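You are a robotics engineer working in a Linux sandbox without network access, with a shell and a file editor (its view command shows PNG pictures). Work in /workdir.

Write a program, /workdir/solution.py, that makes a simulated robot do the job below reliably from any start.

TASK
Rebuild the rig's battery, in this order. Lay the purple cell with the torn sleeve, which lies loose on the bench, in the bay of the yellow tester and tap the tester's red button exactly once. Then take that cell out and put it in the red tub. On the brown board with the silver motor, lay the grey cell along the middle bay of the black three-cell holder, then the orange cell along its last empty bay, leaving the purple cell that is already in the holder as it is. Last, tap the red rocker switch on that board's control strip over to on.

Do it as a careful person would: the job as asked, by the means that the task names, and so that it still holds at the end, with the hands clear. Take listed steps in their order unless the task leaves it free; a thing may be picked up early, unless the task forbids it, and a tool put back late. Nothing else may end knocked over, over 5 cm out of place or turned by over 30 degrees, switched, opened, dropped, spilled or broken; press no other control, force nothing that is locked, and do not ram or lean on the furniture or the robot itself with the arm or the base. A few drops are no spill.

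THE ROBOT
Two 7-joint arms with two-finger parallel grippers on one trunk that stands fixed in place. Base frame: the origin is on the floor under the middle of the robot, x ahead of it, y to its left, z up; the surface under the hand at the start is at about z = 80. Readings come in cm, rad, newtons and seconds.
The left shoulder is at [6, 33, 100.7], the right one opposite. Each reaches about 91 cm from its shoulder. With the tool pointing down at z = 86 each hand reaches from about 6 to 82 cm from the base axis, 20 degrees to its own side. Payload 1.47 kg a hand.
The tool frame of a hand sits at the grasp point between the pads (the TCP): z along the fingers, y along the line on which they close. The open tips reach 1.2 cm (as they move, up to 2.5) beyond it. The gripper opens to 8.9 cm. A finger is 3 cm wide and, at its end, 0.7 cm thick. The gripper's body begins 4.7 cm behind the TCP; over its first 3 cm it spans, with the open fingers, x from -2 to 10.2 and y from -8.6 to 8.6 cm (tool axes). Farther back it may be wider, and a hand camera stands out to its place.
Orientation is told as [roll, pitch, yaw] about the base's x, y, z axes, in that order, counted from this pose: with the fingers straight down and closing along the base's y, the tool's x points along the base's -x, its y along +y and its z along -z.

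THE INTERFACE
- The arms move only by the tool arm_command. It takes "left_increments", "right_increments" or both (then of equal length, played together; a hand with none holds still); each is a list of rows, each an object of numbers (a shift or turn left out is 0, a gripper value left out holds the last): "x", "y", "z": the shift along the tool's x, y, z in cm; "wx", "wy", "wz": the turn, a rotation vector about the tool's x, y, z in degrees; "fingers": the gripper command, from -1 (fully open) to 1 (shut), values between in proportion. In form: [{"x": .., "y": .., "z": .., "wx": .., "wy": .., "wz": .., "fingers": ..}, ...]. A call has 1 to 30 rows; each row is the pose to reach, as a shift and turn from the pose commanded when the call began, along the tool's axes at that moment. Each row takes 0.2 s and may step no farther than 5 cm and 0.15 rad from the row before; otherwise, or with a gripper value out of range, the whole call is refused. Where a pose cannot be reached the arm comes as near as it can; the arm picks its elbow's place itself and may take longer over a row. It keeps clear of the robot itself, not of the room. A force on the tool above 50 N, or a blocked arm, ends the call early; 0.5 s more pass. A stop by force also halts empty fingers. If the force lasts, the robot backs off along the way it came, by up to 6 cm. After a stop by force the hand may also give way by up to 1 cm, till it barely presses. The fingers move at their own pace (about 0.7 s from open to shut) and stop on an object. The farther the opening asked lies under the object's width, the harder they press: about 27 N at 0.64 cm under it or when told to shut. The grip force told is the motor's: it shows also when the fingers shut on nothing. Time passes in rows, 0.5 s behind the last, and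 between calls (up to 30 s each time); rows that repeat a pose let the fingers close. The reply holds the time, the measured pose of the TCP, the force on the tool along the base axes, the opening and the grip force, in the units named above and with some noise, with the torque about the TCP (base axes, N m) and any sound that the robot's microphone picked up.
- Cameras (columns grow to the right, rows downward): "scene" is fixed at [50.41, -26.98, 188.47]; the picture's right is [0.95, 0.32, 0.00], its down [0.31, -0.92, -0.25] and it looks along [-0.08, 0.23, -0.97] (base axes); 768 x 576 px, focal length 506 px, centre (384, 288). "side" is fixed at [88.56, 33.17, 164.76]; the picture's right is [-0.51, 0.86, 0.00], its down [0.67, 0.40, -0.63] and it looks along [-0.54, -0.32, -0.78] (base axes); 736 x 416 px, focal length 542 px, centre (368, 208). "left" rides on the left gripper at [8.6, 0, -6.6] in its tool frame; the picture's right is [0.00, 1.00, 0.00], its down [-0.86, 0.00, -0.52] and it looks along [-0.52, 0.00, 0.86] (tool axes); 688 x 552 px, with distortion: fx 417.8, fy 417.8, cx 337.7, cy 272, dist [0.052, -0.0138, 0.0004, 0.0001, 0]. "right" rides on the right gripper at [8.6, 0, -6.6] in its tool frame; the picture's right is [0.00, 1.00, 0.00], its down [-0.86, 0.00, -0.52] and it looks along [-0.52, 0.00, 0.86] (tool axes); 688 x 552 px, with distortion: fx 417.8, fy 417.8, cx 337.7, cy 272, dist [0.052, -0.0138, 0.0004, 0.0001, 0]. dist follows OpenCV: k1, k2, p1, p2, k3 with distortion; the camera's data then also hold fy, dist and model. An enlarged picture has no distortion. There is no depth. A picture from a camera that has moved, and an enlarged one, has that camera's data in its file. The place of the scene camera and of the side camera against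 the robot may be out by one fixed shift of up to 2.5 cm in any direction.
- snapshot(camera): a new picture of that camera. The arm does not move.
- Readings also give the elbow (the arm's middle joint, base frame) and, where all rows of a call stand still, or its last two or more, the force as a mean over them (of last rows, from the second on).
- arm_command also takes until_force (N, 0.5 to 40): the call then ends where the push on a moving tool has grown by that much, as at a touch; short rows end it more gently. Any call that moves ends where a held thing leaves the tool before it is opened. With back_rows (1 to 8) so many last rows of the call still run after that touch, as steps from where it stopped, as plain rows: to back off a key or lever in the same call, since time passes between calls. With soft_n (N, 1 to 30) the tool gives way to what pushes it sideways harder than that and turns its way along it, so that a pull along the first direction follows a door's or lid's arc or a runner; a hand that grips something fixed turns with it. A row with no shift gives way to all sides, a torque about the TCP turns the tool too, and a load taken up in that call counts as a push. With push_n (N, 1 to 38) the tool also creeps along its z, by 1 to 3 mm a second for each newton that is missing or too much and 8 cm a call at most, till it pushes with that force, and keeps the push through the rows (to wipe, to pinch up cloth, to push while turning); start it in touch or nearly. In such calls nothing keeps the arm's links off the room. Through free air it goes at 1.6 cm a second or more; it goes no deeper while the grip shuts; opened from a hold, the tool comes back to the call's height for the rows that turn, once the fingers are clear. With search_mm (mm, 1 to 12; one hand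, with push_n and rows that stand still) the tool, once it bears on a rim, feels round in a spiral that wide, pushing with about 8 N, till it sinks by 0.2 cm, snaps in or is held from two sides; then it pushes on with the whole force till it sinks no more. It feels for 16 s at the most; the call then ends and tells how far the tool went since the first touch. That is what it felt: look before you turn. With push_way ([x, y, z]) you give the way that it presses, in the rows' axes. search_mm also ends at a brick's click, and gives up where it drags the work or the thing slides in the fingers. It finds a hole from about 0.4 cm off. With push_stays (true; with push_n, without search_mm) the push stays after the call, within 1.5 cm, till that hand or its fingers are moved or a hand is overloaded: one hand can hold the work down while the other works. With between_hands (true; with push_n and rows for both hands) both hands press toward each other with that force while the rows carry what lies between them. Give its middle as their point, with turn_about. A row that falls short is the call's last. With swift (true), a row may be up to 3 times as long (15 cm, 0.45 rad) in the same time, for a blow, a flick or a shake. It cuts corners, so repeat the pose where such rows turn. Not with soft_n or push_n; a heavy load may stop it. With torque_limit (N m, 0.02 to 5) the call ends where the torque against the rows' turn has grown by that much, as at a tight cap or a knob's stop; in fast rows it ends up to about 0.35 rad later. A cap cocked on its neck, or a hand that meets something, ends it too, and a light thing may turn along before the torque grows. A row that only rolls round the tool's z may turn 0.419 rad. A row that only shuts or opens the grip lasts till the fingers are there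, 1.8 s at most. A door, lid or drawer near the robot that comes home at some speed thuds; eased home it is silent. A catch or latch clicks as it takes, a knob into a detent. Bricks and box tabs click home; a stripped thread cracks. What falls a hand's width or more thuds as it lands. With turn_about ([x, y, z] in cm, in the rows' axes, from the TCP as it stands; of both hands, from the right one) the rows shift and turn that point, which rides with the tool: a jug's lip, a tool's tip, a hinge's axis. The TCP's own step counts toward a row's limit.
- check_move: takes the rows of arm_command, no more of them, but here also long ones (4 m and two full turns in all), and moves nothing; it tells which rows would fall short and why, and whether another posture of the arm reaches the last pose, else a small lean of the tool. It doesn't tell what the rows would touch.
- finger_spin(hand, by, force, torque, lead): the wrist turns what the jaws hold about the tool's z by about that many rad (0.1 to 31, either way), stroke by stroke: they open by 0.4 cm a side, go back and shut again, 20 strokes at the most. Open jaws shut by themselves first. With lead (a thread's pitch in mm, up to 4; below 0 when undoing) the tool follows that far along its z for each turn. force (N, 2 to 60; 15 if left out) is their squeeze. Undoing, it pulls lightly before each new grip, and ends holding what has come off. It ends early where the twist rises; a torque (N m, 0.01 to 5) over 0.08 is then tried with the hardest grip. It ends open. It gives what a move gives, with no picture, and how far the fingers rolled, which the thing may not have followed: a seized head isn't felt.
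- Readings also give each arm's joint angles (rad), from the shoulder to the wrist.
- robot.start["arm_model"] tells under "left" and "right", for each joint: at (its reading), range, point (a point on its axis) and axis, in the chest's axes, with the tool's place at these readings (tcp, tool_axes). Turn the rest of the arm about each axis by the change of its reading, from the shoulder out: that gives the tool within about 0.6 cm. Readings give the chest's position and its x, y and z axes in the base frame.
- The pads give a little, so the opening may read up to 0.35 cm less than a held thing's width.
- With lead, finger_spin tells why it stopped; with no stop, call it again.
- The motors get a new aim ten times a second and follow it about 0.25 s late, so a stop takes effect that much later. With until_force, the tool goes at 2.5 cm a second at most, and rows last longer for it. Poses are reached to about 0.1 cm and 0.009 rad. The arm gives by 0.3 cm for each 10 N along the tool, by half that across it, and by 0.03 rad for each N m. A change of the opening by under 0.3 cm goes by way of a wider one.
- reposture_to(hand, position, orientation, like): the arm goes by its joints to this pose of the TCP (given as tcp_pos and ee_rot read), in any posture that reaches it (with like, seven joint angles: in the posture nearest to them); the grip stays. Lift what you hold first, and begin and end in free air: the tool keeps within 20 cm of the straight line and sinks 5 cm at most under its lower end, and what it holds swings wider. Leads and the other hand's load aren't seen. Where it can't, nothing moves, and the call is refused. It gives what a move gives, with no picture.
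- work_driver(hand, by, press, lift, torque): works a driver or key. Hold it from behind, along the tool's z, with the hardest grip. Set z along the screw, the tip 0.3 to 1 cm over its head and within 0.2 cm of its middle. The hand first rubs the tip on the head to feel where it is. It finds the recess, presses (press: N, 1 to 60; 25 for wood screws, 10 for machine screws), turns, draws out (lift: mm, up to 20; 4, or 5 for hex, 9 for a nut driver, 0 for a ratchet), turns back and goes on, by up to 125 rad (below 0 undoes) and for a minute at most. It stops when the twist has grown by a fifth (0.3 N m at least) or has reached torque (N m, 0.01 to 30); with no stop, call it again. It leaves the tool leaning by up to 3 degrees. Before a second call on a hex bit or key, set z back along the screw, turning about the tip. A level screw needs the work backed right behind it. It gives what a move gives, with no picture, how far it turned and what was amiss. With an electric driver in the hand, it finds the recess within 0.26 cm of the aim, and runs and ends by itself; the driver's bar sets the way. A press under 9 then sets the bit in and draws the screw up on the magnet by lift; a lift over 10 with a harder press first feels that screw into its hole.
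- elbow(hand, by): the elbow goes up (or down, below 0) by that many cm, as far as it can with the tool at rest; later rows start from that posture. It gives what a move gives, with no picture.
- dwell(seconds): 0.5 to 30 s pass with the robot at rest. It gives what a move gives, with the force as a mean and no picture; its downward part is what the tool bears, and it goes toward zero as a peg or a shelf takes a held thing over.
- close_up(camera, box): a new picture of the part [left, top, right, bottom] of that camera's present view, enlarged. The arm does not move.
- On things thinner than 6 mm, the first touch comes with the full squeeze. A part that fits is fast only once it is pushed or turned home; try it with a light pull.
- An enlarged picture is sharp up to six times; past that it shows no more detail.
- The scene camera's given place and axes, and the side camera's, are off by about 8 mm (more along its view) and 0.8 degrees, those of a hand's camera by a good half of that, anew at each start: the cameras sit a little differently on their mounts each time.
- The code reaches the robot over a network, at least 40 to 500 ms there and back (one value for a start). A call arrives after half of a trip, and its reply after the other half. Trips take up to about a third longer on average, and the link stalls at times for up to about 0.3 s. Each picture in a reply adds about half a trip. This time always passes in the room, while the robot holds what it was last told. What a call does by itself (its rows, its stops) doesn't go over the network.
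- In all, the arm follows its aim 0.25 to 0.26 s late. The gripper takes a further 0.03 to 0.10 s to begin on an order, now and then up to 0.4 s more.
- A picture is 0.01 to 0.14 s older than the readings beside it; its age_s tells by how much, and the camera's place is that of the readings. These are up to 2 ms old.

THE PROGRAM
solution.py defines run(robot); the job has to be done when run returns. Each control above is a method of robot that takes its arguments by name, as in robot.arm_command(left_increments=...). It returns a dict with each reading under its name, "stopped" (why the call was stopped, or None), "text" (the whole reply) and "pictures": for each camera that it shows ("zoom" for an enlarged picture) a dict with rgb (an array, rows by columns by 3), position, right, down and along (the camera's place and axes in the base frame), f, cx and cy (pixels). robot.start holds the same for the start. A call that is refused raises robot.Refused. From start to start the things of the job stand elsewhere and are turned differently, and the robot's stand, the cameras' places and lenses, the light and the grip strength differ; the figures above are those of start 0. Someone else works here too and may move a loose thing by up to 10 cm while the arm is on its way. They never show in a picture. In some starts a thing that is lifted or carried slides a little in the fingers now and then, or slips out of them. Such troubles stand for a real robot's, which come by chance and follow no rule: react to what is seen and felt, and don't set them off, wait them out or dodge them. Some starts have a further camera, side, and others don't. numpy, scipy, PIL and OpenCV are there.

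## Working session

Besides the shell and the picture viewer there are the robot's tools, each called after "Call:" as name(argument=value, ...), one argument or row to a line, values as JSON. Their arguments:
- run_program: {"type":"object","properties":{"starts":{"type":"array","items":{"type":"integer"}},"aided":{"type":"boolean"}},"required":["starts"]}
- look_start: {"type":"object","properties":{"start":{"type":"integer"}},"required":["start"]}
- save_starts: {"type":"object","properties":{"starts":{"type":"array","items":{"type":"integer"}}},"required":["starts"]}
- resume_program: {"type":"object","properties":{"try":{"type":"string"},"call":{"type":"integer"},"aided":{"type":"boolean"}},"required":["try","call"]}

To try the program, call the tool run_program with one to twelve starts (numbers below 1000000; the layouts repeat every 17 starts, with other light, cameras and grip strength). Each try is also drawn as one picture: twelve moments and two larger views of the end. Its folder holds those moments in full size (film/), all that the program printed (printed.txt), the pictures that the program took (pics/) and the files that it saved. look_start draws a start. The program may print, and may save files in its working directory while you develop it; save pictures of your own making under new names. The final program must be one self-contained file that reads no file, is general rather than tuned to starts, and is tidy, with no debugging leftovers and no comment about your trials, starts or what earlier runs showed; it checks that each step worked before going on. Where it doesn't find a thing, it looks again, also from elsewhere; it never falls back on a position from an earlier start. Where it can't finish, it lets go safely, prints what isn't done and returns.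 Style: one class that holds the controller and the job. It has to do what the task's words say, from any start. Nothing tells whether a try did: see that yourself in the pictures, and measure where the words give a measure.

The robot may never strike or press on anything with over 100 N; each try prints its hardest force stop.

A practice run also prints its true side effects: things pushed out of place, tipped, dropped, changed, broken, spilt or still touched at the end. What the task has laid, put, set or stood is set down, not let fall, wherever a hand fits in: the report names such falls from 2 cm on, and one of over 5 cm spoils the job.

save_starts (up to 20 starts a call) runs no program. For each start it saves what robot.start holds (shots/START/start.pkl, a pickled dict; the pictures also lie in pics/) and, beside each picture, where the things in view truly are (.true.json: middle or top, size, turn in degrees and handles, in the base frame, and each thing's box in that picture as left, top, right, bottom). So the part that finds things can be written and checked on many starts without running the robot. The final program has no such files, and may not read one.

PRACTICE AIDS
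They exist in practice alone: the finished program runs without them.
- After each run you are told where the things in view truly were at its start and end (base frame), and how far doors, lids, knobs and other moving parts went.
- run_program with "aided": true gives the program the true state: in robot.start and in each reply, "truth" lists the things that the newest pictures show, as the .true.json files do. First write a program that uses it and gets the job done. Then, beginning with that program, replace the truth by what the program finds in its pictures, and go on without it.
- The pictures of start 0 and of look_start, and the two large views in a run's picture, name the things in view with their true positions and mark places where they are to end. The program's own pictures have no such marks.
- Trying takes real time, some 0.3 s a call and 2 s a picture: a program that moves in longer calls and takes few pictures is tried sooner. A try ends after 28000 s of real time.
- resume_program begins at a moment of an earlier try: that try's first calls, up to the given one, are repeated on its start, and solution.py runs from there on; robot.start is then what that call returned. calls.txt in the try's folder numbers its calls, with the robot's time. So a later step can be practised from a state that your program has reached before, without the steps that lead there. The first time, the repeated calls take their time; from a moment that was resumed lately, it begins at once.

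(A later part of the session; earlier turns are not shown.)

```bash
cd /workdir/dev; ls; wc -l s1_base.py s2_see.py s3_job.py hook.py inj.py; cat mk.sh; cat s1_base.py
```

```text
base.py
common.py
e1.py
e10.py
e2.py
e3.py
e4.py
e5.py
e6.py
e7.py
e8.py
e9.py
ef.py
full.py
g0.png
g1.png
g2.png
h1.py
h2.py
h3.py
h4.py
h5.py
h6.py
h7.py
h8.py
h9.py
held.pkl
hook.py
inj.py
kin.py
lg.py
m8.npy
m8cam.npy
m8r.npy
m8tcp.npy
mk.sh
mv.py
o.png
p1_vision.py
q.py
s1_base.py
s2_see.py
s2_see_v1.py
s3_job.py
s3_job_v1.py
sfm.py
t1.py
t2.py
t3.py
t4.py
t5.py
t6.py
t7.py
t8.py
t_lamp.py
u1.py
u2.py
u3.py
u4.py
v.png
v2.png
v3.png
x1.py
  246 s1_base.py
  257 s2_see.py
  624 s3_job.py
   81 hook.py
   30 inj.py
 1238 total
#!/bin/bash
cd /workdir/dev; cat s1_base.py s2_see.py s3_job.py > full.py
if [ "$1" = final ]; then cp full.py ../solution.py; else cat full.py hook.py $1 > ../solution.py; fi
python3 -m pyflakes full.py 2>/dev/null; python3 -c "import ast;ast.parse(open('../solution.py').read())"
"""Tests the torn cell, bins it, refills the battery holder and switches the load on.

Lengths are in cm, angles in rad, forces in N, places in the robot's base frame.
"""
import itertools
from functools import partial
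from types import SimpleNamespace as Record

import cv2
import numpy as np
from scipy import ndimage
from scipy.optimize import least_squares
from scipy.spatial.transform import Rotation

UP = np.array([0.0, 0.0, 1.0])
BENCH = 80.0
WORK_AREA = (np.array([14.0, -72.0]), np.array([88.0, 58.0]))

# The arms: which way y points outward, and how far the wrist, behind the tool, reaches.
OUTWARD = {"left": 1, "right": -1}
WRIST, WRIST_REACH = 26.0, 71.0
CRUISE_HEIGHT, CARRY_HEIGHT, SURVEY_HEIGHT = BENCH + 10.0, BENCH + 7.9, BENCH + 28.0
# Places for a wide look, the first also for rest: x, y outward, and the side of the camera.
LOOKOUTS = ((34, 44, 1), (36, 12, 1), (40, 32, -1), (58, 22, 1), (40, 2, -1))

# The hand, in tool axes.
TOOL_DOWN = np.diag([-1.0, 1.0, -1.0])
CAMERA_IN_TOOL = np.array([8.65, 0.0, -6.63])
CAMERA_AXES = Rotation.from_euler("zy", [np.pi / 2, -0.543]).as_matrix()
FULL_OPENING, GRASP_OPENING, PRESS_OPENING = 8.9, 3.2, 0.9
TIP, FINGER_HALF_WIDTH = 2.48, 1.5

TORN, GREY, ORANGE = "torn cell", "grey cell", "orange cell"
SLEEVES = {TORN: "purple", GREY: "grey", ORANGE: "orange"}

# An 18650 cell: the black ring lies this far from the middle, toward the plus end.
RADIUS, HALF_LENGTH, RING = 0.92, 3.25, 2.68
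CELL_BOX = (-2.6, 2.6, -0.6, 0.6)
# A cell is held toward its minus end and by the very fingertips, to clear a bay's walls.
GRIP_SHIFT, GRIP_DEPTH = 0.7, 2.26
LAY_TILT, LEVER_SHIFT = 0.16, 1.7
# From the tool's point to the axis of a cell under the fingertips, at PRESS_OPENING.
PRESS_DEPTH = 3.16

# The tester: x runs from the middle of its bay toward plus, y toward the display.
TESTER_DISPLAY = (-1.29, 3.69, 2.66, 5.135, 1.93)
TESTER_STRIP = (-3.09, 3.09, -0.39, 0.39, 1.3)
TESTER_BUTTON = np.array([-2.9, 3.9, 2.55])
TESTER_SEAT = np.array([0.22, 0.0, 2.22])
TESTER_WALL = 2.1

# The board, from the cell in the holder: x toward its plus end, y toward the empty bays.
HOLDER_HEIGHT, BAY_PITCH, BAY_STAGGER = 1.4, 1.97, 0.48
BOARD_FRONT = 16.5
ROCKER_HINT = np.array([22.6, 11.9, 0.0])
ROCKER_HEIGHT = 2.55

TUB_LENGTH, TUB_WIDTH, TUB_HEIGHT = 11.0, 9.0, 4.0

# Hue in degrees, and the least saturation.
COLOURS = {"purple": (245, 300, 0.28), "orange": (12, 33, 0.62), "yellow": (33, 56, 0.55),
           "red": (-18, 14, 0.42), "brown": (22, 48, 0.3), "green": (62, 165, 0.25)}


def heading(yaw):
    return np.array([np.cos(yaw), np.sin(yaw), 0.0])


def bearing(vector):
    return np.arctan2(vector[1], vector[0])


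def wrapped(angle):
    return (angle + np.pi) % (2 * np.pi) - np.pi


def turn(axis, angle):
    return Rotation.from_rotvec(np.asarray(axis, float) * angle).as_matrix()


def twist(start, end):
    """The rotation vector from one set of axes to another, in the first."""
    return Rotation.from_matrix(start.T @ end).as_rotvec()


def at_height(place, height):
    return np.array([place[0], place[1], height])


def on(thing, points):
    """Points given in a thing's own axes, in the base frame."""
    return np.asarray(points) @ turn(UP, thing.yaw).T + thing.centre


def span(a, b):
    """The level distance between two places."""
    return float(np.hypot(a[0] - b[0], a[1] - b[1]))


def upright(yaw):
    """Tool axes with the fingers down and the camera on the side that yaw points to."""
    return turn(UP, yaw + np.pi) @ TOOL_DOWN


def leaning(axes, toward, angle):
    """These tool axes, leant so that the fingers point toward a level direction."""
    return turn(np.cross(toward, UP), angle) @ axes


def project(view, points):
    """The pixels (column, row) at which a view shows these points."""
    local = (points - view.eye) @ view.axes
    flat = local[..., :2] / np.maximum(local[..., 2:], 1e-3)
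    r2 = np.minimum((flat ** 2).sum(-1, keepdims=True), 2.0)
    k1, k2, p1, p2 = view.dist[:4]
    x, y = flat[..., :1], flat[..., 1:]
    skew = np.concatenate([2 * p1 * x * y + p2 * (r2 + 2 * x * x),
                           2 * p2 * x * y + p1 * (r2 + 2 * y * y)], -1)
    return (flat * (1 + k1 * r2 + k2 * r2 * r2) + skew) * view.focal + view.centre


def mounted(view, mount):
    """The view as it is if its camera sits off its given place by this shift and turn."""
    return Record(**{**vars(view), "eye": view.given_eye + view.given_axes @ mount[:3],
                     "axes": view.given_axes @ turn(mount[3:], 1)})


def sample(image, pixels):
    pixels = pixels.astype(np.float32)
    return cv2.remap(image, pixels[..., 0], pixels[..., 1], cv2.INTER_LINEAR,
                     borderMode=cv2.BORDER_REPLICATE)


def in_picture(view, pixels):
    return ((pixels >= 0) & (pixels <= np.array(view.rgb.shape[1::-1]) - 1)).all(-1)


def plan_view(view, height, pitch, around=None, reach=None):
    """The picture laid out flat on the level plane at this height above the bench."""
    low, high = WORK_AREA if around is None else (around[:2] - reach, around[:2] + reach)
    grid = np.meshgrid(*(np.arange(a, b, pitch) for a, b in zip(low, high)), indexing="ij")
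    places = np.dstack(grid + (np.full_like(grid[0], BENCH + height),))
    pixels = project(view, places)
    seen = in_picture(view, pixels)
    rgb = sample(cv2.GaussianBlur(view.rgb, (0, 0), 0.8), pixels) * seen[..., None]
    hue, saturation, value = cv2.split(cv2.cvtColor(rgb, cv2.COLOR_RGB2HSV))
    return Record(places=places, pitch=pitch, seen=seen, hue=hue, saturation=saturation,
                  value=value)


def coloured(plan, colour):
    """Where a plan view shows this colour. A value of 1 is as bright as the bench."""
    if colour == "bench":
        return (plan.saturation < 0.2) & (plan.value > 0.55)
    if colour == "grey":
        size = int(3.6 / plan.pitch)
        ground = ndimage.grey_closing(plan.value, size=(size, size))
        return ((plan.saturation < 0.24) & (plan.value > 0.22)
                & (plan.value < 0.86 * np.maximum(ground, 0.9)))
    low, high, saturation = COLOURS[colour]
    return (((plan.hue - low) % 360 < high - low) & (plan.saturation > saturation)
            & (plan.value > 0.14))


def share(plan, mask, origin, yaw, box):
    """The part of a box (x from, x to, y from, y to, in a thing's axes) that the mask fills."""
    local = (plan.places - origin) @ turn(UP, yaw)
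    inside = ((local[..., 0] > box[0]) & (local[..., 0] < box[1]) & (local[..., 1] > box[2])
              & (local[..., 1] < box[3]) & plan.seen)
    return float(mask[inside].mean()) if inside.any() else 0.0


def blobs(plan, mask, least, most):
    """The patches of a mask with an area in these bounds, each as its smallest rectangle."""
    count, labels, stats, _ = cv2.connectedComponentsWithStats(mask.astype(np.uint8))
    rim = ndimage.binary_dilation(~plan.seen, border_value=1)
    for label in range(1, count):
        area = stats[label, cv2.CC_STAT_AREA] * plan.pitch ** 2
        if least < area < most:
            places = plan.places[labels == label]
            middle, size, angle = cv2.minAreaRect(places[:, :2].astype(np.float32))
            yield Record(centre=np.array([*middle, places[0, 2]]), area=area, length=max(size),
                         width=min(size), yaw=np.radians(angle + 90 * (size[1] > size[0])),
                         whole=not rim[labels == label].any())


def contour_evidence(view, outline, reach):
    """How much the picture looks like an outline, across each of its points.

    An outline is a list of (points, kind): an "edge" is a step in colour, a "line" a dark stroke.
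    """
    offsets = np.arange(-reach, reach + 0.01, 0.5)
    pixels, normals, evidence = [], [], []
    for points, kind in outline:
        at = project(view, points)
        along = np.gradient(at, axis=0)
        along /= np.linalg.norm(along, axis=1, keepdims=True) + 1e-9
        across = along[:, ::-1] * [1, -1]
        rays = at[:, None] + offsets[:, None] * across[:, None]
        profile = np.mean([sample(view.log, rays + side * along[:, None])
                           for side in (-1.5, 0, 1.5)], axis=0)
        if kind == "edge":
            slope = ndimage.gaussian_filter1d(profile, 1.6, axis=1, order=1, mode="nearest")
            strength = np.linalg.norm(slope, axis=2) / 0.06
        else:
            blur = max(2.0, 0.07 * view.focal / np.linalg.norm(points[0] - view.eye))
            bend = ndimage.gaussian_filter1d(profile.mean(2), blur, axis=1, order=2, mode="nearest")
            strength = np.maximum(bend, 0) * blur ** 2 / 0.04
        pixels.append(at)
        normals.append(across)
        evidence.append(strength / (1 + strength) * in_picture(view, rays))
    return np.concatenate(pixels), np.concatenate(normals), np.concatenate(evidence), offsets


def outline_pixels(view, outline):
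    return project(view, np.concatenate([points for points, _ in outline]))


def align(view, shape, guess, leeway, pull=0.0):
    """The values near a guess at which the outline shape(values, view) fits the picture best.

    Searches ever finer grids, and also gives each part's evidence, from 0 to 1, at the best fit.
    """
    values, leeway = np.array(guess, float), np.array(leeway, float)
    steps = 15 if len(values) < 4 else 9
    grid = np.array(list(itertools.product(np.linspace(-1, 1, steps), repeat=len(values))))
    for scale in (1.0, 0.5, 0.25, 0.1, 0.04):
        trials = grid * leeway * scale
        outline = shape(values, view)
        slopes = np.stack([outline_pixels(view, shape(values + nudge * 0.01, view))
                           - outline_pixels(view, outline) for nudge in np.diag(leeway)]) * 100
        reach = np.ceil(min(90, np.linalg.norm(slopes, axis=2).sum(0).max() * scale)) + 6
        _, normals, evidence, offsets = contour_evidence(view, outline, reach)
        slopes = (slopes * normals).sum(2)
        coarseness = np.median(np.abs(slopes).max(0)) * scale * 2 / (steps - 1)
        evidence = ndimage.maximum_filter1d(evidence, 1 + 2 * int(coarseness), axis=1)
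        at = np.clip((grid * scale @ slopes + reach) * 2, 0, len(offsets) - 1.001)
        index, point = at.astype(int), np.arange(len(evidence))
        scores = evidence[point, index] * (1 - at + index) + evidence[point, index + 1] * (at - index)
        strain = (((values + trials - guess) / leeway) ** 2 * pull).sum(1)
        best = np.argmax(scores.mean(1) - strain)
        values += trials[best]
    parts = np.split(scores[best], np.cumsum([len(points) for points, _ in outline])[:-1])
    return values, np.array([part.mean() for part in parts])
```

```bash
cd /workdir/dev; cat s2_see.py
```

```text
def cell_outline(centre, plus, eye):
    """Both flanks, the plus end, the minus end and the ring of a cell."""
    toward = eye - centre - (eye - centre) @ plus * plus
    distance = np.linalg.norm(toward)
    toward, side = toward / distance, np.cross(plus, toward / distance)

    def surface(along, around, radius=RADIUS):
        along, around = (part[:, None] for part in np.broadcast_arrays(along, around))
        return centre + along * plus + radius * (np.cos(around) * toward + np.sin(around) * side)

    graze = np.arccos(RADIUS / distance)
    outline = [(surface(np.linspace(-2.9, 2.5, 16), sign * graze), "edge") for sign in (1, -1)]
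    for end in (1, -1):
        face_shows = end * (eye - centre) @ plus > HALF_LENGTH
        arc = np.linspace(-0.9, 0.9, 10) + np.pi * face_shows
        outline.append((surface(end * (HALF_LENGTH - 0.06), arc, RADIUS - 0.06), "edge"))
    return outline + [(surface(RING, np.linspace(-1.1, 1.1, 20)), "line")]


def fit_cell(view, centre, yaws, slack):
    """A level cell near this place and one of these yaws, which point to its plus end."""
    def shape(values, view):
        return cell_outline(np.array([*values[:2], centre[2]]), heading(values[2]), view.eye)

    fits = [align(view, shape, [*centre[:2], yaw], [slack, slack, 0.2 * slack]) for yaw in yaws]
    values, parts = max(fits, key=lambda fit: fit[1].mean() + fit[1][4] / 4)
    return Record(centre=np.array([*values[:2], centre[2]]), yaw=wrapped(values[2]),
                  outline=parts[:4].mean(), ring=parts[4], score=parts.mean() + parts[4] / 2)


def cell_candidates(plan, colour):
    """Places where a plan view shows a cell-sized bar of this colour, the likeliest first."""
    mask = coloured(plan, colour).astype(np.float32)
    half = int(5 / plan.pitch)
    x, y = np.mgrid[-half:half + 1, -half:half + 1] * plan.pitch
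    yaws = np.arange(0, np.pi, np.pi / 24)
    scores = []
    for yaw in yaws:
        along = np.abs(x * np.cos(yaw) + y * np.sin(yaw))
        across = np.abs(y * np.cos(yaw) - x * np.sin(yaw))
        zones = [(along < 3.1) & (across < 0.8), (along < 3.3) & (np.abs(across - 1.75) < 0.4),
                 (np.abs(along - 4.3) < 0.4) & (across < 1.0)]
        kernel = sum(weight * zone / zone.sum() for weight, zone in zip((1, -0.7, -0.5), zones))
        scores.append(cv2.filter2D(mask, -1, kernel.astype(np.float32)))
    score, which = np.max(scores, axis=0), np.argmax(scores, axis=0)
    for _ in range(5):
        at = np.unravel_index(score.argmax(), score.shape)
        if score[at] < 0.36:
            return
        yield Record(centre=plan.places[at], yaw=yaws[which[at]], fill=float(score[at]))
        score[np.linalg.norm(plan.places - plan.places[at], axis=2) < 3] = 0


def see_loose_cells(colour, view, near=None, reach=None, fallen=False):
    """Cells of this colour that lie on the bare bench or, if one has fallen, on anything low.

    Shadows and clutter look much like a cell, so a doubtful one has to show its ring.
    """
    least_ring = 0.45 if fallen or (colour == "grey" and near is not None) else 0.0
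    spread = (0.0,) if near is None else (-0.25, 0.0, 0.25)
    for height in (0.0, 0.7, 1.4, 2.1) if fallen else (0.0,):
        plan = plan_view(view, height + RADIUS, 0.16, near, reach)
        bench, sleeve = coloured(plan, "bench") | coloured(plan, "grey"), coloured(plan, colour)
        for bar in cell_candidates(plan, colour):
            flanks = [share(plan, bench, bar.centre, bar.yaw, (-4, 4, *side))
                      for side in ((1.5, 4.2), (-4.2, -1.5))]
            if fallen or max(flanks) > 0.75:
                yaws = [bar.yaw + flip + off for flip in (0, np.pi) for off in spread]
                cell = fit_cell(view, bar.centre, yaws, 0.8)
                filled = share(plan, sleeve, cell.centre, cell.yaw, CELL_BOX)
                if cell.outline > 0.27 and cell.ring >= least_ring and filled > 0.45:
                    cell.score += filled if fallen else bar.fill + min(flanks)
                    yield cell


def lies_in(colour, view, bay):
    """Whether a cell of this colour lies along a bay, on its lips or in its seat.

    The gloss of an empty bay looks grey, so the grey cell has to show its ring.
    """
    for centre in (bay.centre, bay.centre + 0.7 * UP):
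        plan = plan_view(view, centre[2] - BENCH, 0.1, centre, 5.0)
        cell = fit_cell(view, centre, (bay.yaw,), 0.5)
        filled = share(plan, coloured(plan, colour), cell.centre, cell.yaw, CELL_BOX)
        if filled > 0.7 and (colour != "grey" or cell.ring > 0.4):
            return True
    return False


def see_holders(view, near=None, reach=None):
    """The purple cell at the back of the black holder, with its other bays on the left of it."""
    plan = plan_view(view, HOLDER_HEIGHT, 0.16, near, reach)
    bench, brown = coloured(plan, "bench"), coloured(plan, "brown")
    for bar in cell_candidates(plan, "purple"):
        for yaw in (bar.yaw, bar.yaw + np.pi):
            board, bay, beside = (share(plan, mask, bar.centre, yaw, box) for mask, box in (
                (brown, (-4.5, 4.5, 6.0, 8.0)), (brown, (-3, 3, 1.3, 2.6)),
                (bench, (-3, 3, 5.5, 7.0))))
            if board > 0.25 and bay < 0.15 and beside < 0.3:
                cell = fit_cell(view, bar.centre, (yaw,), 0.6)
                if cell.outline > 0.36 and (near is None or cell.ring > 0.3):
                    cell.score += bar.fill + board
                    yield cell


def see_held_cell(view, way):
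    """The cell between the fingers, from a view in tool axes. way is the sign of its plus end's x."""
    def plus(pitch):
        return np.array([way * np.cos(pitch), 0.0, np.sin(pitch)])

    def shape(values, view):
        return cell_outline(np.array([values[0], 0.0, values[1]]), plus(values[2]), view.eye)

    fits = [align(view, shape, [way * GRIP_SHIFT + slide, GRIP_DEPTH, 0.0], [0.6, 0.4, 0.16],
                  pull=[0.0, 0.12, 0.12]) for slide in (0.0, -1.0, 1.0)]
    values, parts = max(fits, key=lambda fit: fit[1].mean())
    return Record(centre=np.array([values[0], 0.0, values[1]]), plus=plus(values[2]),
                  pitch=values[2], score=parts.mean())


def rectangle(x0, x1, y0, y1, z):
    corners = np.array([[x0, y0, z], [x1, y0, z], [x1, y1, z], [x0, y1, z], [x0, y0, z]])
    return [a + np.linspace(0.08, 0.92, 14)[:, None] * (b - a) for a, b in zip(corners, corners[1:])]


def tester_at(values):
    """The tester at x, y and yaw, and perhaps a height above the bench."""
    return Record(centre=np.array([*values[:2], BENCH + sum(values[3:])]), yaw=values[2])


def tester_outline(values, view=None, with_bay=True):
    sides = rectangle(*TESTER_DISPLAY) + (rectangle(*TESTER_STRIP) if with_bay else [])
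    return [(on(tester_at(values), side), "edge") for side in sides]


def see_testers(view, near=None, reach=None):
    """The yellow tester, known by its red button, its case and its display."""
    plan = plan_view(view, TESTER_BUTTON[2] - 0.2, 0.12, near, reach)
    yellow = coloured(plan, "yellow").astype(np.float32)
    yaws = np.radians(np.arange(0, 360, 3))
    display = partial(tester_outline, with_bay=False)
    for button in blobs(plan, coloured(plan, "red"), 0.4, 3.0):
        scores = 0
        for weight, (x0, x1, y0, y1) in ((1, (-4.2, 4.2, -1.0, 6.4)), (-0.5, (-1.1, 3.5, 2.9, 4.9))):
            points = np.mgrid[x0:x1:24j, y0:y1:24j, :1].reshape(3, -1).T - TESTER_BUTTON
            turned = np.stack([points @ turn(UP, yaw).T for yaw in yaws]) + button.centre
            at = (turned - plan.places[0, 0])[..., 1::-1] / plan.pitch
            scores = scores + weight * sample(yellow, at).mean(1)
        if scores.max() > 0.33:
            yaw = yaws[scores.argmax()]
            origin = button.centre - turn(UP, yaw) @ TESTER_BUTTON
            values, _ = align(view, display, [*origin[:2], yaw], [0.7, 0.7, 0.18])
            _, parts = align(view, display, [*values, 0.0], [0.5, 0.5, 0.04, 1.2])
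            if parts.mean() > 0.55 and parts.min() > 0.25:
                yield Record(**vars(tester_at(values)), score=parts.mean() + scores.max())


def shows_result(view, tester):
    """Whether the tester's display is lit and has digits, not dashes, in its result field."""
    plan = plan_view(view, TESTER_DISPLAY[4], 0.03, tester.centre, 7.0)
    lit = coloured(plan, "green")
    if share(plan, lit, tester.centre, tester.yaw, (-1.0, 3.4, 3.0, 4.9)) < 0.6:
        return False
    ink = plan.value < 0.7 * np.median(plan.value[lit])
    return share(plan, ink, tester.centre, tester.yaw, (1.9, 3.1, 4.1, 4.27)) > 0.1


def tub_outline(values, view):
    """The tub's rim, and its edge against the bench: the foot of a wall that faces the camera."""
    tub = Record(centre=np.array([*values[:2], BENCH]), yaw=values[2])
    outline = []
    for side in rectangle(-TUB_LENGTH / 2, TUB_LENGTH / 2, -TUB_WIDTH / 2, TUB_WIDTH / 2, 0.0):
        foot, rim = on(tub, side), on(tub, side + TUB_HEIGHT * UP)
        faces = (view.eye - foot.mean(0)) @ (foot.mean(0) - tub.centre) > 0
        outline += [(rim, "edge"), (foot if faces else rim, "edge")]
    return outline


def see_tubs(view, near=None, reach=None):
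    plan = plan_view(view, TUB_HEIGHT, 0.2, near, reach)
    red = ndimage.binary_closing(coloured(plan, "red"), iterations=2)
    for blob in blobs(plan, red, 35, 200):
        misfit = abs(blob.length - TUB_LENGTH) + abs(blob.width - TUB_WIDTH)
        if blob.length > TUB_WIDTH - 0.5 and blob.width > TUB_WIDTH - 2.0 and misfit < 8:
            fits = [align(view, tub_outline, [*blob.centre[:2], blob.yaw + quarter], [1.6, 1.6, 0.15])
                    for quarter in (0.0, np.pi / 2)]
            values, parts = max(fits, key=lambda fit: fit[1].mean())
            yield Record(centre=np.array([*values[:2], BENCH]), yaw=values[2],
                         score=1 + parts.mean() - misfit / 16)


def see_rockers(view, near, reach):
    """The red rocker in its dark strip; yaw runs from one of its sides to the other."""
    plan = plan_view(view, ROCKER_HEIGHT, 0.06, near, reach)
    dark = (plan.saturation < 0.35) & (plan.value < 0.62)
    red = ndimage.binary_opening(ndimage.binary_fill_holes(coloured(plan, "red")), iterations=3)
    for blob in blobs(plan, red, 1.2, 4.5):
        strip = min(share(plan, dark, blob.centre, blob.yaw, (-0.9, 0.9, *side))
                    for side in ((1.0, 1.5), (-1.5, -1.0)))
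        if blob.whole and 1.5 < blob.length < 2.9 and 0.85 < blob.width < 1.8 and strip > 0.5:
            yield Record(centre=blob.centre, yaw=blob.yaw, score=strip)


def lamp_is_lit(view, rocker):
    """Whether the lamp beside the rocker shines: it then has a wide green halo."""
    plan = plan_view(view, ROCKER_HEIGHT - 0.3, 0.03, rocker.centre, 2.6)
    return (coloured(plan, "green") & (plan.value > 0.42)).sum() * plan.pitch ** 2 > 0.15


def camera_mount(views, testers):
    """How a hand camera sits off its given place, from several views of the empty tester.

    Also gives the tester's place and the share of its edge points that agree with the result.
    """
    marks = []
    for view, tester in zip(views, testers):
        values, _ = align(view, tester_outline, [*tester.centre[:2], tester.yaw, 0.0],
                          [0.5, 0.5, 0.05, 1.0])
        pixels, normals, evidence, offsets = contour_evidence(view, tester_outline(values), 5)
        weights = np.maximum(evidence - 0.8 * evidence.max(1, keepdims=True), 0) + 1e-9
        found = pixels + normals * (weights @ offsets / weights.sum(1))[:, None]
        marks.append((found, normals, evidence.max(1) > 0.5))

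    def misses(values):
        outline = tester_outline(values[6:])
        return np.concatenate([
            ((outline_pixels(mounted(view, values[:6]), outline) - found) * normals).sum(1)[clear]
            for view, (found, normals, clear) in zip(views, marks)])

    def cost(values, tolerance):
        miss = misses(values) / tolerance
        return np.concatenate([np.sign(miss) * np.sqrt(np.log1p(miss ** 2)) * tolerance,
                               values[:3] / 0.35, values[3:6] / 0.005, values[9:] / 0.04])

    values = np.r_[np.zeros(6), testers[0].centre[:2], testers[0].yaw, 0.0]
    for tolerance in (8.0, 2.0, 0.8):
        values = least_squares(cost, values, x_scale="jac", args=(tolerance,)).x
    return values[:6], tester_at(values[6:9]), float(np.mean(np.abs(misses(values)) < 1.2))


def make_view(picture, white):
    """A picture with the bench as its white, and its camera's data."""
    u, _, vt = np.linalg.svd(np.column_stack([picture[key] for key in ("right", "down", "along")]))
    rgb = picture["rgb"].astype(np.float32) / white
    eye = np.array(picture["position"], float)
    return Record(rgb=rgb, log=np.log(rgb + 0.2), eye=eye, axes=u @ vt, given_eye=eye,
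                  given_axes=u @ vt, focal=picture["f"], dist=picture.get("dist", np.zeros(5)),
                  centre=np.array([picture["cx"], picture["cy"]]) - 0.5)


def bench_white(picture):
    pixels = picture["rgb"].reshape(-1, 3).astype(np.float32)
    brightest = pixels.max(1)
    plain = pixels[(np.ptp(pixels, axis=1) < 0.3 * brightest) & (brightest > 70)]
    return np.median(plain, axis=0)
```

```bash
cd /workdir/dev; cat s3_job.py | head -420
```

```text
def facing(thing, way):
    """The yaw of a hand whose camera is at a thing's plus end (way 1) or minus end (way -1)."""
    return thing.yaw + (way < 0) * np.pi


def tester_bay(tester):
    """rest: how high over its seat a held cell is when the fingertips land beside the bay.

    stand: the place over which the hand leaves its camera a free view of the bay's landmark.
    """
    return Record(centre=on(tester, TESTER_SEAT), yaw=tester.yaw, rest=0.1, lean=0.0,
                  stand=on(tester, [0, -1.0, 0]))


def holder_bay(index, holder):
    """The cells alternate in direction. A slight lean takes one finger over the neighbour."""
    odd = index % 2
    return Record(centre=on(holder, [-BAY_STAGGER * odd, BAY_PITCH * index, 0.0]),
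                  yaw=holder.yaw + np.pi * odd, rest=0.8, lean=0.18,
                  stand=on(holder, [-0.5, 4.8, 0]))


def best_of(things):
    return max(things, key=lambda thing: thing.score, default=None)


class BatteryJob:
    """The controller and the job. One hand works at a time while the other rests aside.

    A step that goes wrong raises RuntimeError, and is begun again with empty hands.
    """

    def __init__(self, robot):
        start = robot.start
        self.robot, self.reading = robot, start
        self.aim = {hand: self.pose(hand) for hand in OUTWARD}
        self.shoulder = {hand: np.dot(start["arm_model"][hand]["point"][0], start["chest axes"])
                         + start["chest position"] for hand in OUTWARD}
        self.whites = {camera: bench_white(picture) for camera, picture in start["pictures"].items()}
        self.overview = [make_view(picture, self.whites[camera])
                         for camera, picture in start["pictures"].items()]
        self.mounts, self.eye_errors = {}, {hand: [] for hand in OUTWARD}
        self.finders = {"tester": see_testers, "holder": see_holders, "tub": see_tubs}
        self.finders.update({cell: partial(self.see_cells, cell) for cell in (TORN, GREY, ORANGE)})
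        # Where things were last seen, where they are likely to be, and where they were lost.
        self.known, self.leads, self.doubts = {}, {}, []
        # Places on the bench that a cell was taken from, and the cells let go in a bay.
        self.clearings, self.laid = [], set()
        self.hand = self.held = self.view = None
        self.tapped = False

    # Moving

    def pose(self, hand):
        axes = Rotation.from_euler("xyz", self.reading[f"{hand}_ee_rot"]).as_matrix() @ TOOL_DOWN
        return np.array(self.reading[f"{hand}_tcp_pos"], float), axes

    def opening(self):
        return self.reading[f"{self.hand}_finger_gap"]

    def wrist(self, hand, place, yaw):
        """About where the last joint stands when the hand is at this place and yaw."""
        return wrapped(OUTWARD[hand] * (yaw - bearing(place - self.shoulder[hand])))

    def easier_way(self, *things):
        """The end of these things at which the camera leaves the wrist the most room."""
        return min((1, -1), key=lambda way: max(
            abs(self.wrist(self.hand, thing.centre, facing(thing, way))) for thing in things))

    def reaches(self, hand, place, axes):
        return np.linalg.norm(place - WRIST * axes[:, 2] - self.shoulder[hand]) < WRIST_REACH

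    def nearer_hand(self, place):
        return min(OUTWARD, key=lambda hand: span(place, self.shoulder[hand]))

    def play(self, poses, opening=None, **options):
        """One call through these poses. Tells whether it ended at a touch that was asked for."""
        origin, frame = self.aim[self.hand]
        rows = []
        for place, axes in poses:
            values = np.r_[(place - origin) @ frame, np.degrees(twist(frame, axes))]
            rows.append(dict(zip(("x", "y", "z", "wx", "wy", "wz"), values.tolist())))
            if opening is not None:
                rows[-1]["fingers"] = 1 - 2 * opening / FULL_OPENING
        self.reading = self.robot.arm_command(**{f"{self.hand}_increments": rows}, **options)
        trouble = self.reading["stopped"] or ("out of reach" in self.reading["text"] and "out of reach")
        self.aim[self.hand] = self.pose(self.hand) if trouble or "back_rows" in options else poses[-1]
        if self.held and self.opening() < 1.4:
            name, self.held = self.held.name, None
            self.expect(name, self.pose(self.hand)[0])
            raise RuntimeError(f"the {name} slipped out of the fingers")
        if trouble and not ("until_force" in options and "as was asked" in trouble):
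            raise RuntimeError(f"the {self.hand} arm stopped: {trouble}")
        return bool(trouble)

    def move(self, *path, pace=3.0, opening=None, **options):
        """Goes straight from pose to pose, by so many cm a row. Tells whether it ended at a touch."""
        poses = []
        for (start, frame), (end, axes) in zip((self.aim[self.hand], *path), path):
            swing = twist(frame, axes)
            count = int(max(np.linalg.norm(end - start) / pace, np.linalg.norm(swing) / 0.12)) + 1
            poses += [(start + (end - start) * part, frame @ turn(swing, part))
                      for part in np.arange(1, count + 1) / count]
        poses.append(poses[-1])
        return any(self.play(poses[first:first + 24], opening, **options)
                   for first in range(0, len(poses), 24))

    def shift(self, by, **options):
        place, axes = self.aim[self.hand]
        return self.move((place + by, axes), **options)

    def rise(self, height, **options):
        """Goes straight up or down to this height."""
        return self.shift((height - self.aim[self.hand][0][2]) * UP, **options)

    def set_fingers(self, opening):
        self.play([self.aim[self.hand]] * 4, opening)

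    def settle(self, place, axes):
        """Goes to a pose in free air, and makes up for what the arm misses it by."""
        for _ in range(3):
            self.move((place, axes), pace=2.0)
            self.aim[self.hand] = at, frame = self.pose(self.hand)
            if np.abs(at - place).max() < 0.06 and np.abs(twist(frame, axes)).max() < 0.008:
                return

    def touch(self, depth, force):
        """Goes down till the hand meets something, and gives the tool's height there."""
        self.shift(-depth * UP, pace=0.3, until_force=force)
        return self.pose(self.hand)[0][2]

    def travel(self, place, axes, opening=None):
        """Goes over what stands on the bench to a pose, turning the way that the wrist allows."""
        start, frame = self.aim[self.hand]
        level = CARRY_HEIGHT if self.held else CRUISE_HEIGHT
        first, last = (at_height(end, max(end[2], level)) for end in (start, place))
        if not self.reaches(self.hand, last, axes):
            raise RuntimeError(f"a place is out of the {self.hand} arm's reach")
        shoulder, yaw = self.shoulder[self.hand], bearing(axes[:, 0])
        roll = self.wrist(self.hand, place, yaw) - self.reading[f"{self.hand}_joint angles"][6]
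        about = OUTWARD[self.hand] * roll + bearing(place - shoulder) - bearing(start - shoulder)
        total = about + wrapped(yaw - bearing(frame[:, 0]) - about)
        tilt = twist(frame, turn(UP, -total) @ axes)
        count = int(abs(total)) + 1
        path = [(first + (last - first) * part, turn(UP, total * part) @ frame @ turn(tilt, part))
                for part in np.arange(count + 1) / count]
        if opening is not None and start[2] < level - 0.5:
            self.move(path.pop(0))
        self.move(*path, (place, axes), opening=opening)

    def lookout(self, hand, index):
        x, y, side = LOOKOUTS[index]
        place = np.array([x, y * OUTWARD[hand], SURVEY_HEIGHT])
        return place, upright(side * OUTWARD[hand] * np.pi / 2)

    def use(self, hand):
        """Sends the working hand to rest, unless it is this one, and goes on with this one."""
        if self.hand not in (None, hand):
            self.travel(*self.lookout(self.hand, 0))
        self.hand = hand

    def stow(self, hand):
        """Brings an arm from free air to its resting place, with the elbow up and the wrist free."""
        place, axes = self.lookout(hand, 0)
        swing = -OUTWARD[hand] * bearing(place - self.shoulder[hand])
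        posture = [swing, -0.6, 0.0, 2.3, 0.0, 1.4, self.wrist(hand, place, bearing(axes[:, 0]))]
        orientation = Rotation.from_matrix(axes @ TOOL_DOWN).as_euler("xyz")
        self.reading = self.robot.reposture_to(hand=hand, position=place.tolist(),
                                               orientation=orientation.tolist(),
                                               like=[float(angle) for angle in posture])
        self.aim[hand] = self.pose(hand)

    # Looking

    def look(self, camera):
        picture = self.robot.snapshot(camera=camera)["pictures"][camera]
        view = make_view(picture, self.whites[camera])
        if camera in OUTWARD:
            place, axes = self.pose(camera)
            self.eye_errors[camera].append(view.eye - place - axes @ CAMERA_IN_TOOL)
            view.given_eye = view.eye - np.mean(self.eye_errors[camera], axis=0)
            view = mounted(view, self.mounts.get(camera, np.zeros(6)))
        self.view = view
        return view

    def expect(self, name, place):
        self.leads[name] = Record(centre=at_height(place, BENCH), score=9.0)

    def see_cells(self, name, view, near=None, reach=None):
        """Loose cells of this name's colour. The purple one in the holder is not among them."""
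        fallen = name in self.leads and near is not None
        return [cell for cell in see_loose_cells(SLEEVES[name], view, near, reach, fallen)
                if name != TORN or span(cell.centre, self.known["holder"].centre) > 8]

    def look_down_on(self, name, place):
        """Looks for a thing round this place, from high above it."""
        outward = bearing(place - self.shoulder[self.hand])
        yaw = bearing(self.aim[self.hand][1][:, 0])
        yaw = outward + np.clip(wrapped(yaw - outward), -2.0, 2.0)
        over = at_height(place + 2.5 * heading(yaw), BENCH + 20.0)
        while not self.reaches(self.hand, over, upright(yaw)):
            over -= heading(outward)
        self.travel(over, upright(yaw))
        return best_of(self.finders[name](self.look(self.hand), near=place, reach=16.0))

    def survey(self):
        self.use(None)
        return [self.look(camera) for camera in self.whites]

    def wide_views(self):
        """Pictures of the bench: those in hand, then new ones from ever more places."""
        yield self.overview
        self.overview = self.survey()
        yield self.overview
        for hand, index in itertools.product(OUTWARD, range(1, len(LOOKOUTS))):
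            self.use(hand)
            self.travel(*self.lookout(hand, index), opening=FULL_OPENING)
            yield [self.look(hand)]

    def locate(self, name):
        """Where a thing was last seen. If that isn't known, follows up hints till one holds."""
        if name in self.known:
            return self.known[name]
        tried = []
        for views in self.wide_views():
            hints = [hint for view in views for hint in self.finders[name](view)]
            hints += [self.leads[name]] if name in self.leads else []
            hints.sort(key=lambda hint: sum(span(hint.centre, place) < 3 for place in self.doubts)
                       - hint.score)
            limit = len(tried) + 2
            for hint in hints:
                hand = self.nearer_hand(hint.centre)
                if (len(tried) < limit and all(span(hint.centre, place) > 4 for place in tried)
                        and span(hint.centre, self.shoulder[hand]) < (72 if name in SLEEVES else 82)):
                    tried.append(hint.centre)
                    self.use(hand)
                    thing = self.look_down_on(name, hint.centre)
                    if thing:
                        self.known[name] = thing
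                        return thing
        raise RuntimeError(f"the {name} is nowhere to be seen")

    def home_in(self, name, viewpoint, opening=None):
        """Goes to viewpoint(thing) till a picture from there shows the thing where it was expected."""
        thing = self.known[name]
        for _ in range(4):
            self.travel(*viewpoint(thing), opening=opening)
            seen = best_of(self.finders[name](self.look(self.hand), near=thing.centre, reach=14.0))
            there = (seen and span(seen.centre, thing.centre) < 1.0
                     and abs(np.sin(seen.yaw - thing.yaw)) < 0.2)
            thing = seen or self.look_down_on(name, thing.centre)
            if not thing:
                break
            self.known[name] = thing
            if there:
                return thing
        self.doubts.append(self.known.pop(name).centre)
        raise RuntimeError(f"lost sight of the {name}")

    def measure_grip(self):
        """Finds in the last picture how the held cell lies in the fingers."""
        view = Record(**{**vars(self.view), "given_eye": CAMERA_IN_TOOL, "given_axes": CAMERA_AXES})
        grip = see_held_cell(mounted(view, self.mounts[self.hand]), self.held.way)
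        if (grip.score < 0.4 or abs(grip.pitch) > 0.09 or abs(grip.centre[2] - GRIP_DEPTH) > 0.28
                or abs(grip.centre[0] - self.held.way * GRIP_SHIFT) > 0.9):
            raise RuntimeError(f"the {self.held.name} lies badly in the fingers")
        return grip

    # Handling cells

    def grip(self):
        self.set_fingers(0.0)
        if not 1.55 < self.opening() < 2.15:
            raise RuntimeError("the fingers did not close on a cell")

    def pick_up(self, name, goal):
        """Takes a loose cell with the hand that suits both it and the place where it is to go.

        Tells whether it lay on the bench, so that the grip is good enough for a bay.
        """
        self.locate("holder")
        cell = self.locate(name)
        self.use(min(OUTWARD, key=lambda hand: max(span(cell.centre, self.shoulder[hand]) + 15,
                                                   span(goal.centre, self.shoulder[hand]))))

        def viewpoint(cell):
            return (at_height(on(cell, [-GRIP_SHIFT, 0, 0]), CRUISE_HEIGHT),
                    upright(facing(cell, self.easier_way(cell, goal))))

        cell = self.home_in(name, viewpoint, GRASP_OPENING)
        over, axes = viewpoint(cell)
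        grasp = at_height(over, cell.centre[2] + GRIP_DEPTH)
        raised = cell.centre[2] > BENCH + RADIUS + 0.1
        self.travel(grasp + 1.9 * UP, axes)
        if not self.move((grasp - 0.8 * raised * UP, axes), pace=0.3, until_force=3.0):
            self.settle(*self.aim[self.hand])
        elif self.pose(self.hand)[0][2] > grasp[2] + 0.8:
            raise RuntimeError(f"the fingers met something beside the {name}")
        self.grip()
        self.held = Record(name=name, way=self.easier_way(cell, goal))
        del self.known[name]
        if self.leads.pop(name, None) is None:
            self.clearings.append(cell)
        self.rise(CARRY_HEIGHT, pace=1.5)
        return not raised

    def set_down(self):
        """Lowers the held cell till it bears on the bench or the tub's floor, and lets it go."""
        self.rise(BENCH + 5.4, pace=0.5, until_force=4.0)
        if self.touch(self.aim[self.hand][0][2] - BENCH - TIP + 0.1, 3.0) > BENCH + 5.0:
            raise RuntimeError(f"something is in the way of the {self.held.name}")
        self.held = None
        self.set_fingers(GRASP_OPENING)
        self.rise(CRUISE_HEIGHT)

    def put_aside(self):
        """Sets the held cell down where a cell has lain before."""
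        name = self.held.name
        spot = min(self.clearings, key=lambda spot: span(spot.centre, self.shoulder[self.hand]))
        self.travel(at_height(spot.centre, CARRY_HEIGHT),
                    upright(facing(spot, self.easier_way(spot))))
        self.set_down()
        self.known[name] = spot

    def bay_axes(self, bay, way):
        """Tool axes for work at a bay, leant about its length no more than the reach asks for."""
        away = heading(bay.yaw + np.pi / 2)
        away *= np.sign(away @ (bay.centre - self.shoulder[self.hand]))
        pitch = turn(np.cross(UP, heading(bay.yaw)), LAY_TILT)
        for lean in np.arange(bay.lean, 0.45, 0.02):
            axes = leaning(upright(facing(bay, way)), away, lean)
            if (self.reaches(self.hand, bay.centre + 4 * UP - 2 * axes[:, 2], pitch @ axes)
                    and self.reaches(self.hand, at_height(bay.centre, CRUISE_HEIGHT), axes)):
                break
        return axes

    def over_bay(self, bay):
        """A pose from which the camera sees the tester's display or the cell in the holder."""
        axes = self.bay_axes(bay, self.held.way if self.held else self.easier_way(bay))
        place = at_height(bay.stand, CARRY_HEIGHT if self.held else CRUISE_HEIGHT)
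        aside = 6 * axes[:, 2] * [1, 1, 0] + axes[:, 0] * [1, 1, 0]
        return place - aside, axes

    def lay_in(self, bay):
        """Sets the plus end against its stud, then lowers the minus end past the spring."""
        grip, level, plus = self.measure_grip(), self.bay_axes(bay, self.held.way), heading(bay.yaw)

        def pose(back, height, tilt):
            axes = turn(np.cross(UP, plus), tilt - grip.pitch) @ level
            end = bay.centre + (HALF_LENGTH - back) * plus + height * UP
            return end - axes @ (grip.centre + HALF_LENGTH * grip.plus), axes

        self.settle(*pose(0.42, 2.4, LAY_TILT))
        if self.move(pose(0.42, 0.7, LAY_TILT), pace=0.3, until_force=7.0):
            raise RuntimeError(f"the {self.held.name} met something over its bay")
        self.move(pose(-0.08, 0.7, LAY_TILT), pose(-0.03, bay.rest - 0.7, 0.0), pace=0.2)
        self.laid.add(self.held.name)
        self.held = None
        place, axes = self.pose(self.hand)
        self.move((place + 0.08 * UP, axes), pace=0.4)
        self.set_fingers(2.5)
        self.shift(2.6 * UP, pace=1.0)

    def press(self, bay, axes, along, drag=None):
        """Presses on the cell in a bay with the fingertips astride it, and gives its height there.

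        With drag, a cell that stays high is pressed harder and drawn that far toward the spring.
        """
        seated = on(bay, [along, 0, 0]) - PRESS_DEPTH * axes[:, 2]
        self.move((seated + 2.4 * UP, axes), opening=PRESS_OPENING)
        height = self.touch(3.4, 9.0) - seated[2]
        if drag is not None and height > 0.25:
            self.shift(-0.9 * UP, pace=0.3)
            self.shift(-0.5 * UP - drag * heading(bay.yaw), pace=0.12)
        self.move((seated + 2.4 * UP, axes))
        return height

    def straighten(self, bay, axes):
        """Draws a minus end that has strayed onto its neighbour back over the spring."""
        astride = on(bay, [-1.9, 0, bay.rest + 0.3]) - TIP * axes[:, 2]
        self.move((astride + 2.4 * UP, axes), opening=3.6)
        self.set_fingers(3.6)
        self.move((astride, axes), pace=0.3, until_force=4.0)
        self.set_fingers(1.6)
        self.shift(-0.9 * UP, pace=0.2)
        self.move(self.pose(self.hand), pace=0.4)
        self.set_fingers(2.5)
        self.shift(2.6 * UP, pace=1.0)
        self.set_fingers(PRESS_OPENING)

    def seat(self, name, bay):
        """Presses the cell in a bay home."""
        axes = self.bay_axes(bay, self.easier_way(bay))
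        for _ in range(3):
            if self.press(bay, axes, 0.0) < 0.25:
                return
            if self.press(bay, axes, -1.5) > self.press(bay, axes, 1.5, drag=0.5) + 0.15:
                self.straighten(bay, axes)
                self.press(bay, axes, -1.5, drag=0.0)
        self.laid.remove(name)
        self.expect(name, bay.centre)
        raise RuntimeError(f"the {name} does not go home in its bay")

    def view_bay(self, station, bay_of):
        self.locate(station)
        return bay_of(self.home_in(station, lambda thing: self.over_bay(bay_of(thing)),
                                   None if self.held else PRESS_OPENING))

    def view_laid(self, name, station, bay_of):
        """Finds a bay anew, and makes sure that the cell let go in it lies there."""
        bay = self.view_bay(station, bay_of)
        if not lies_in(SLEEVES[name], self.view, bay):
            self.laid.remove(name)
            self.expect(name, bay.centre)
            raise RuntimeError(f"the {name} is not in its bay")
        return bay

    def fill(self, name, station, bay_of, lane=None):
        """Brings a loose cell to its seat in a bay of the tester or the holder."""
        bay = bay_of(self.locate(station))
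```

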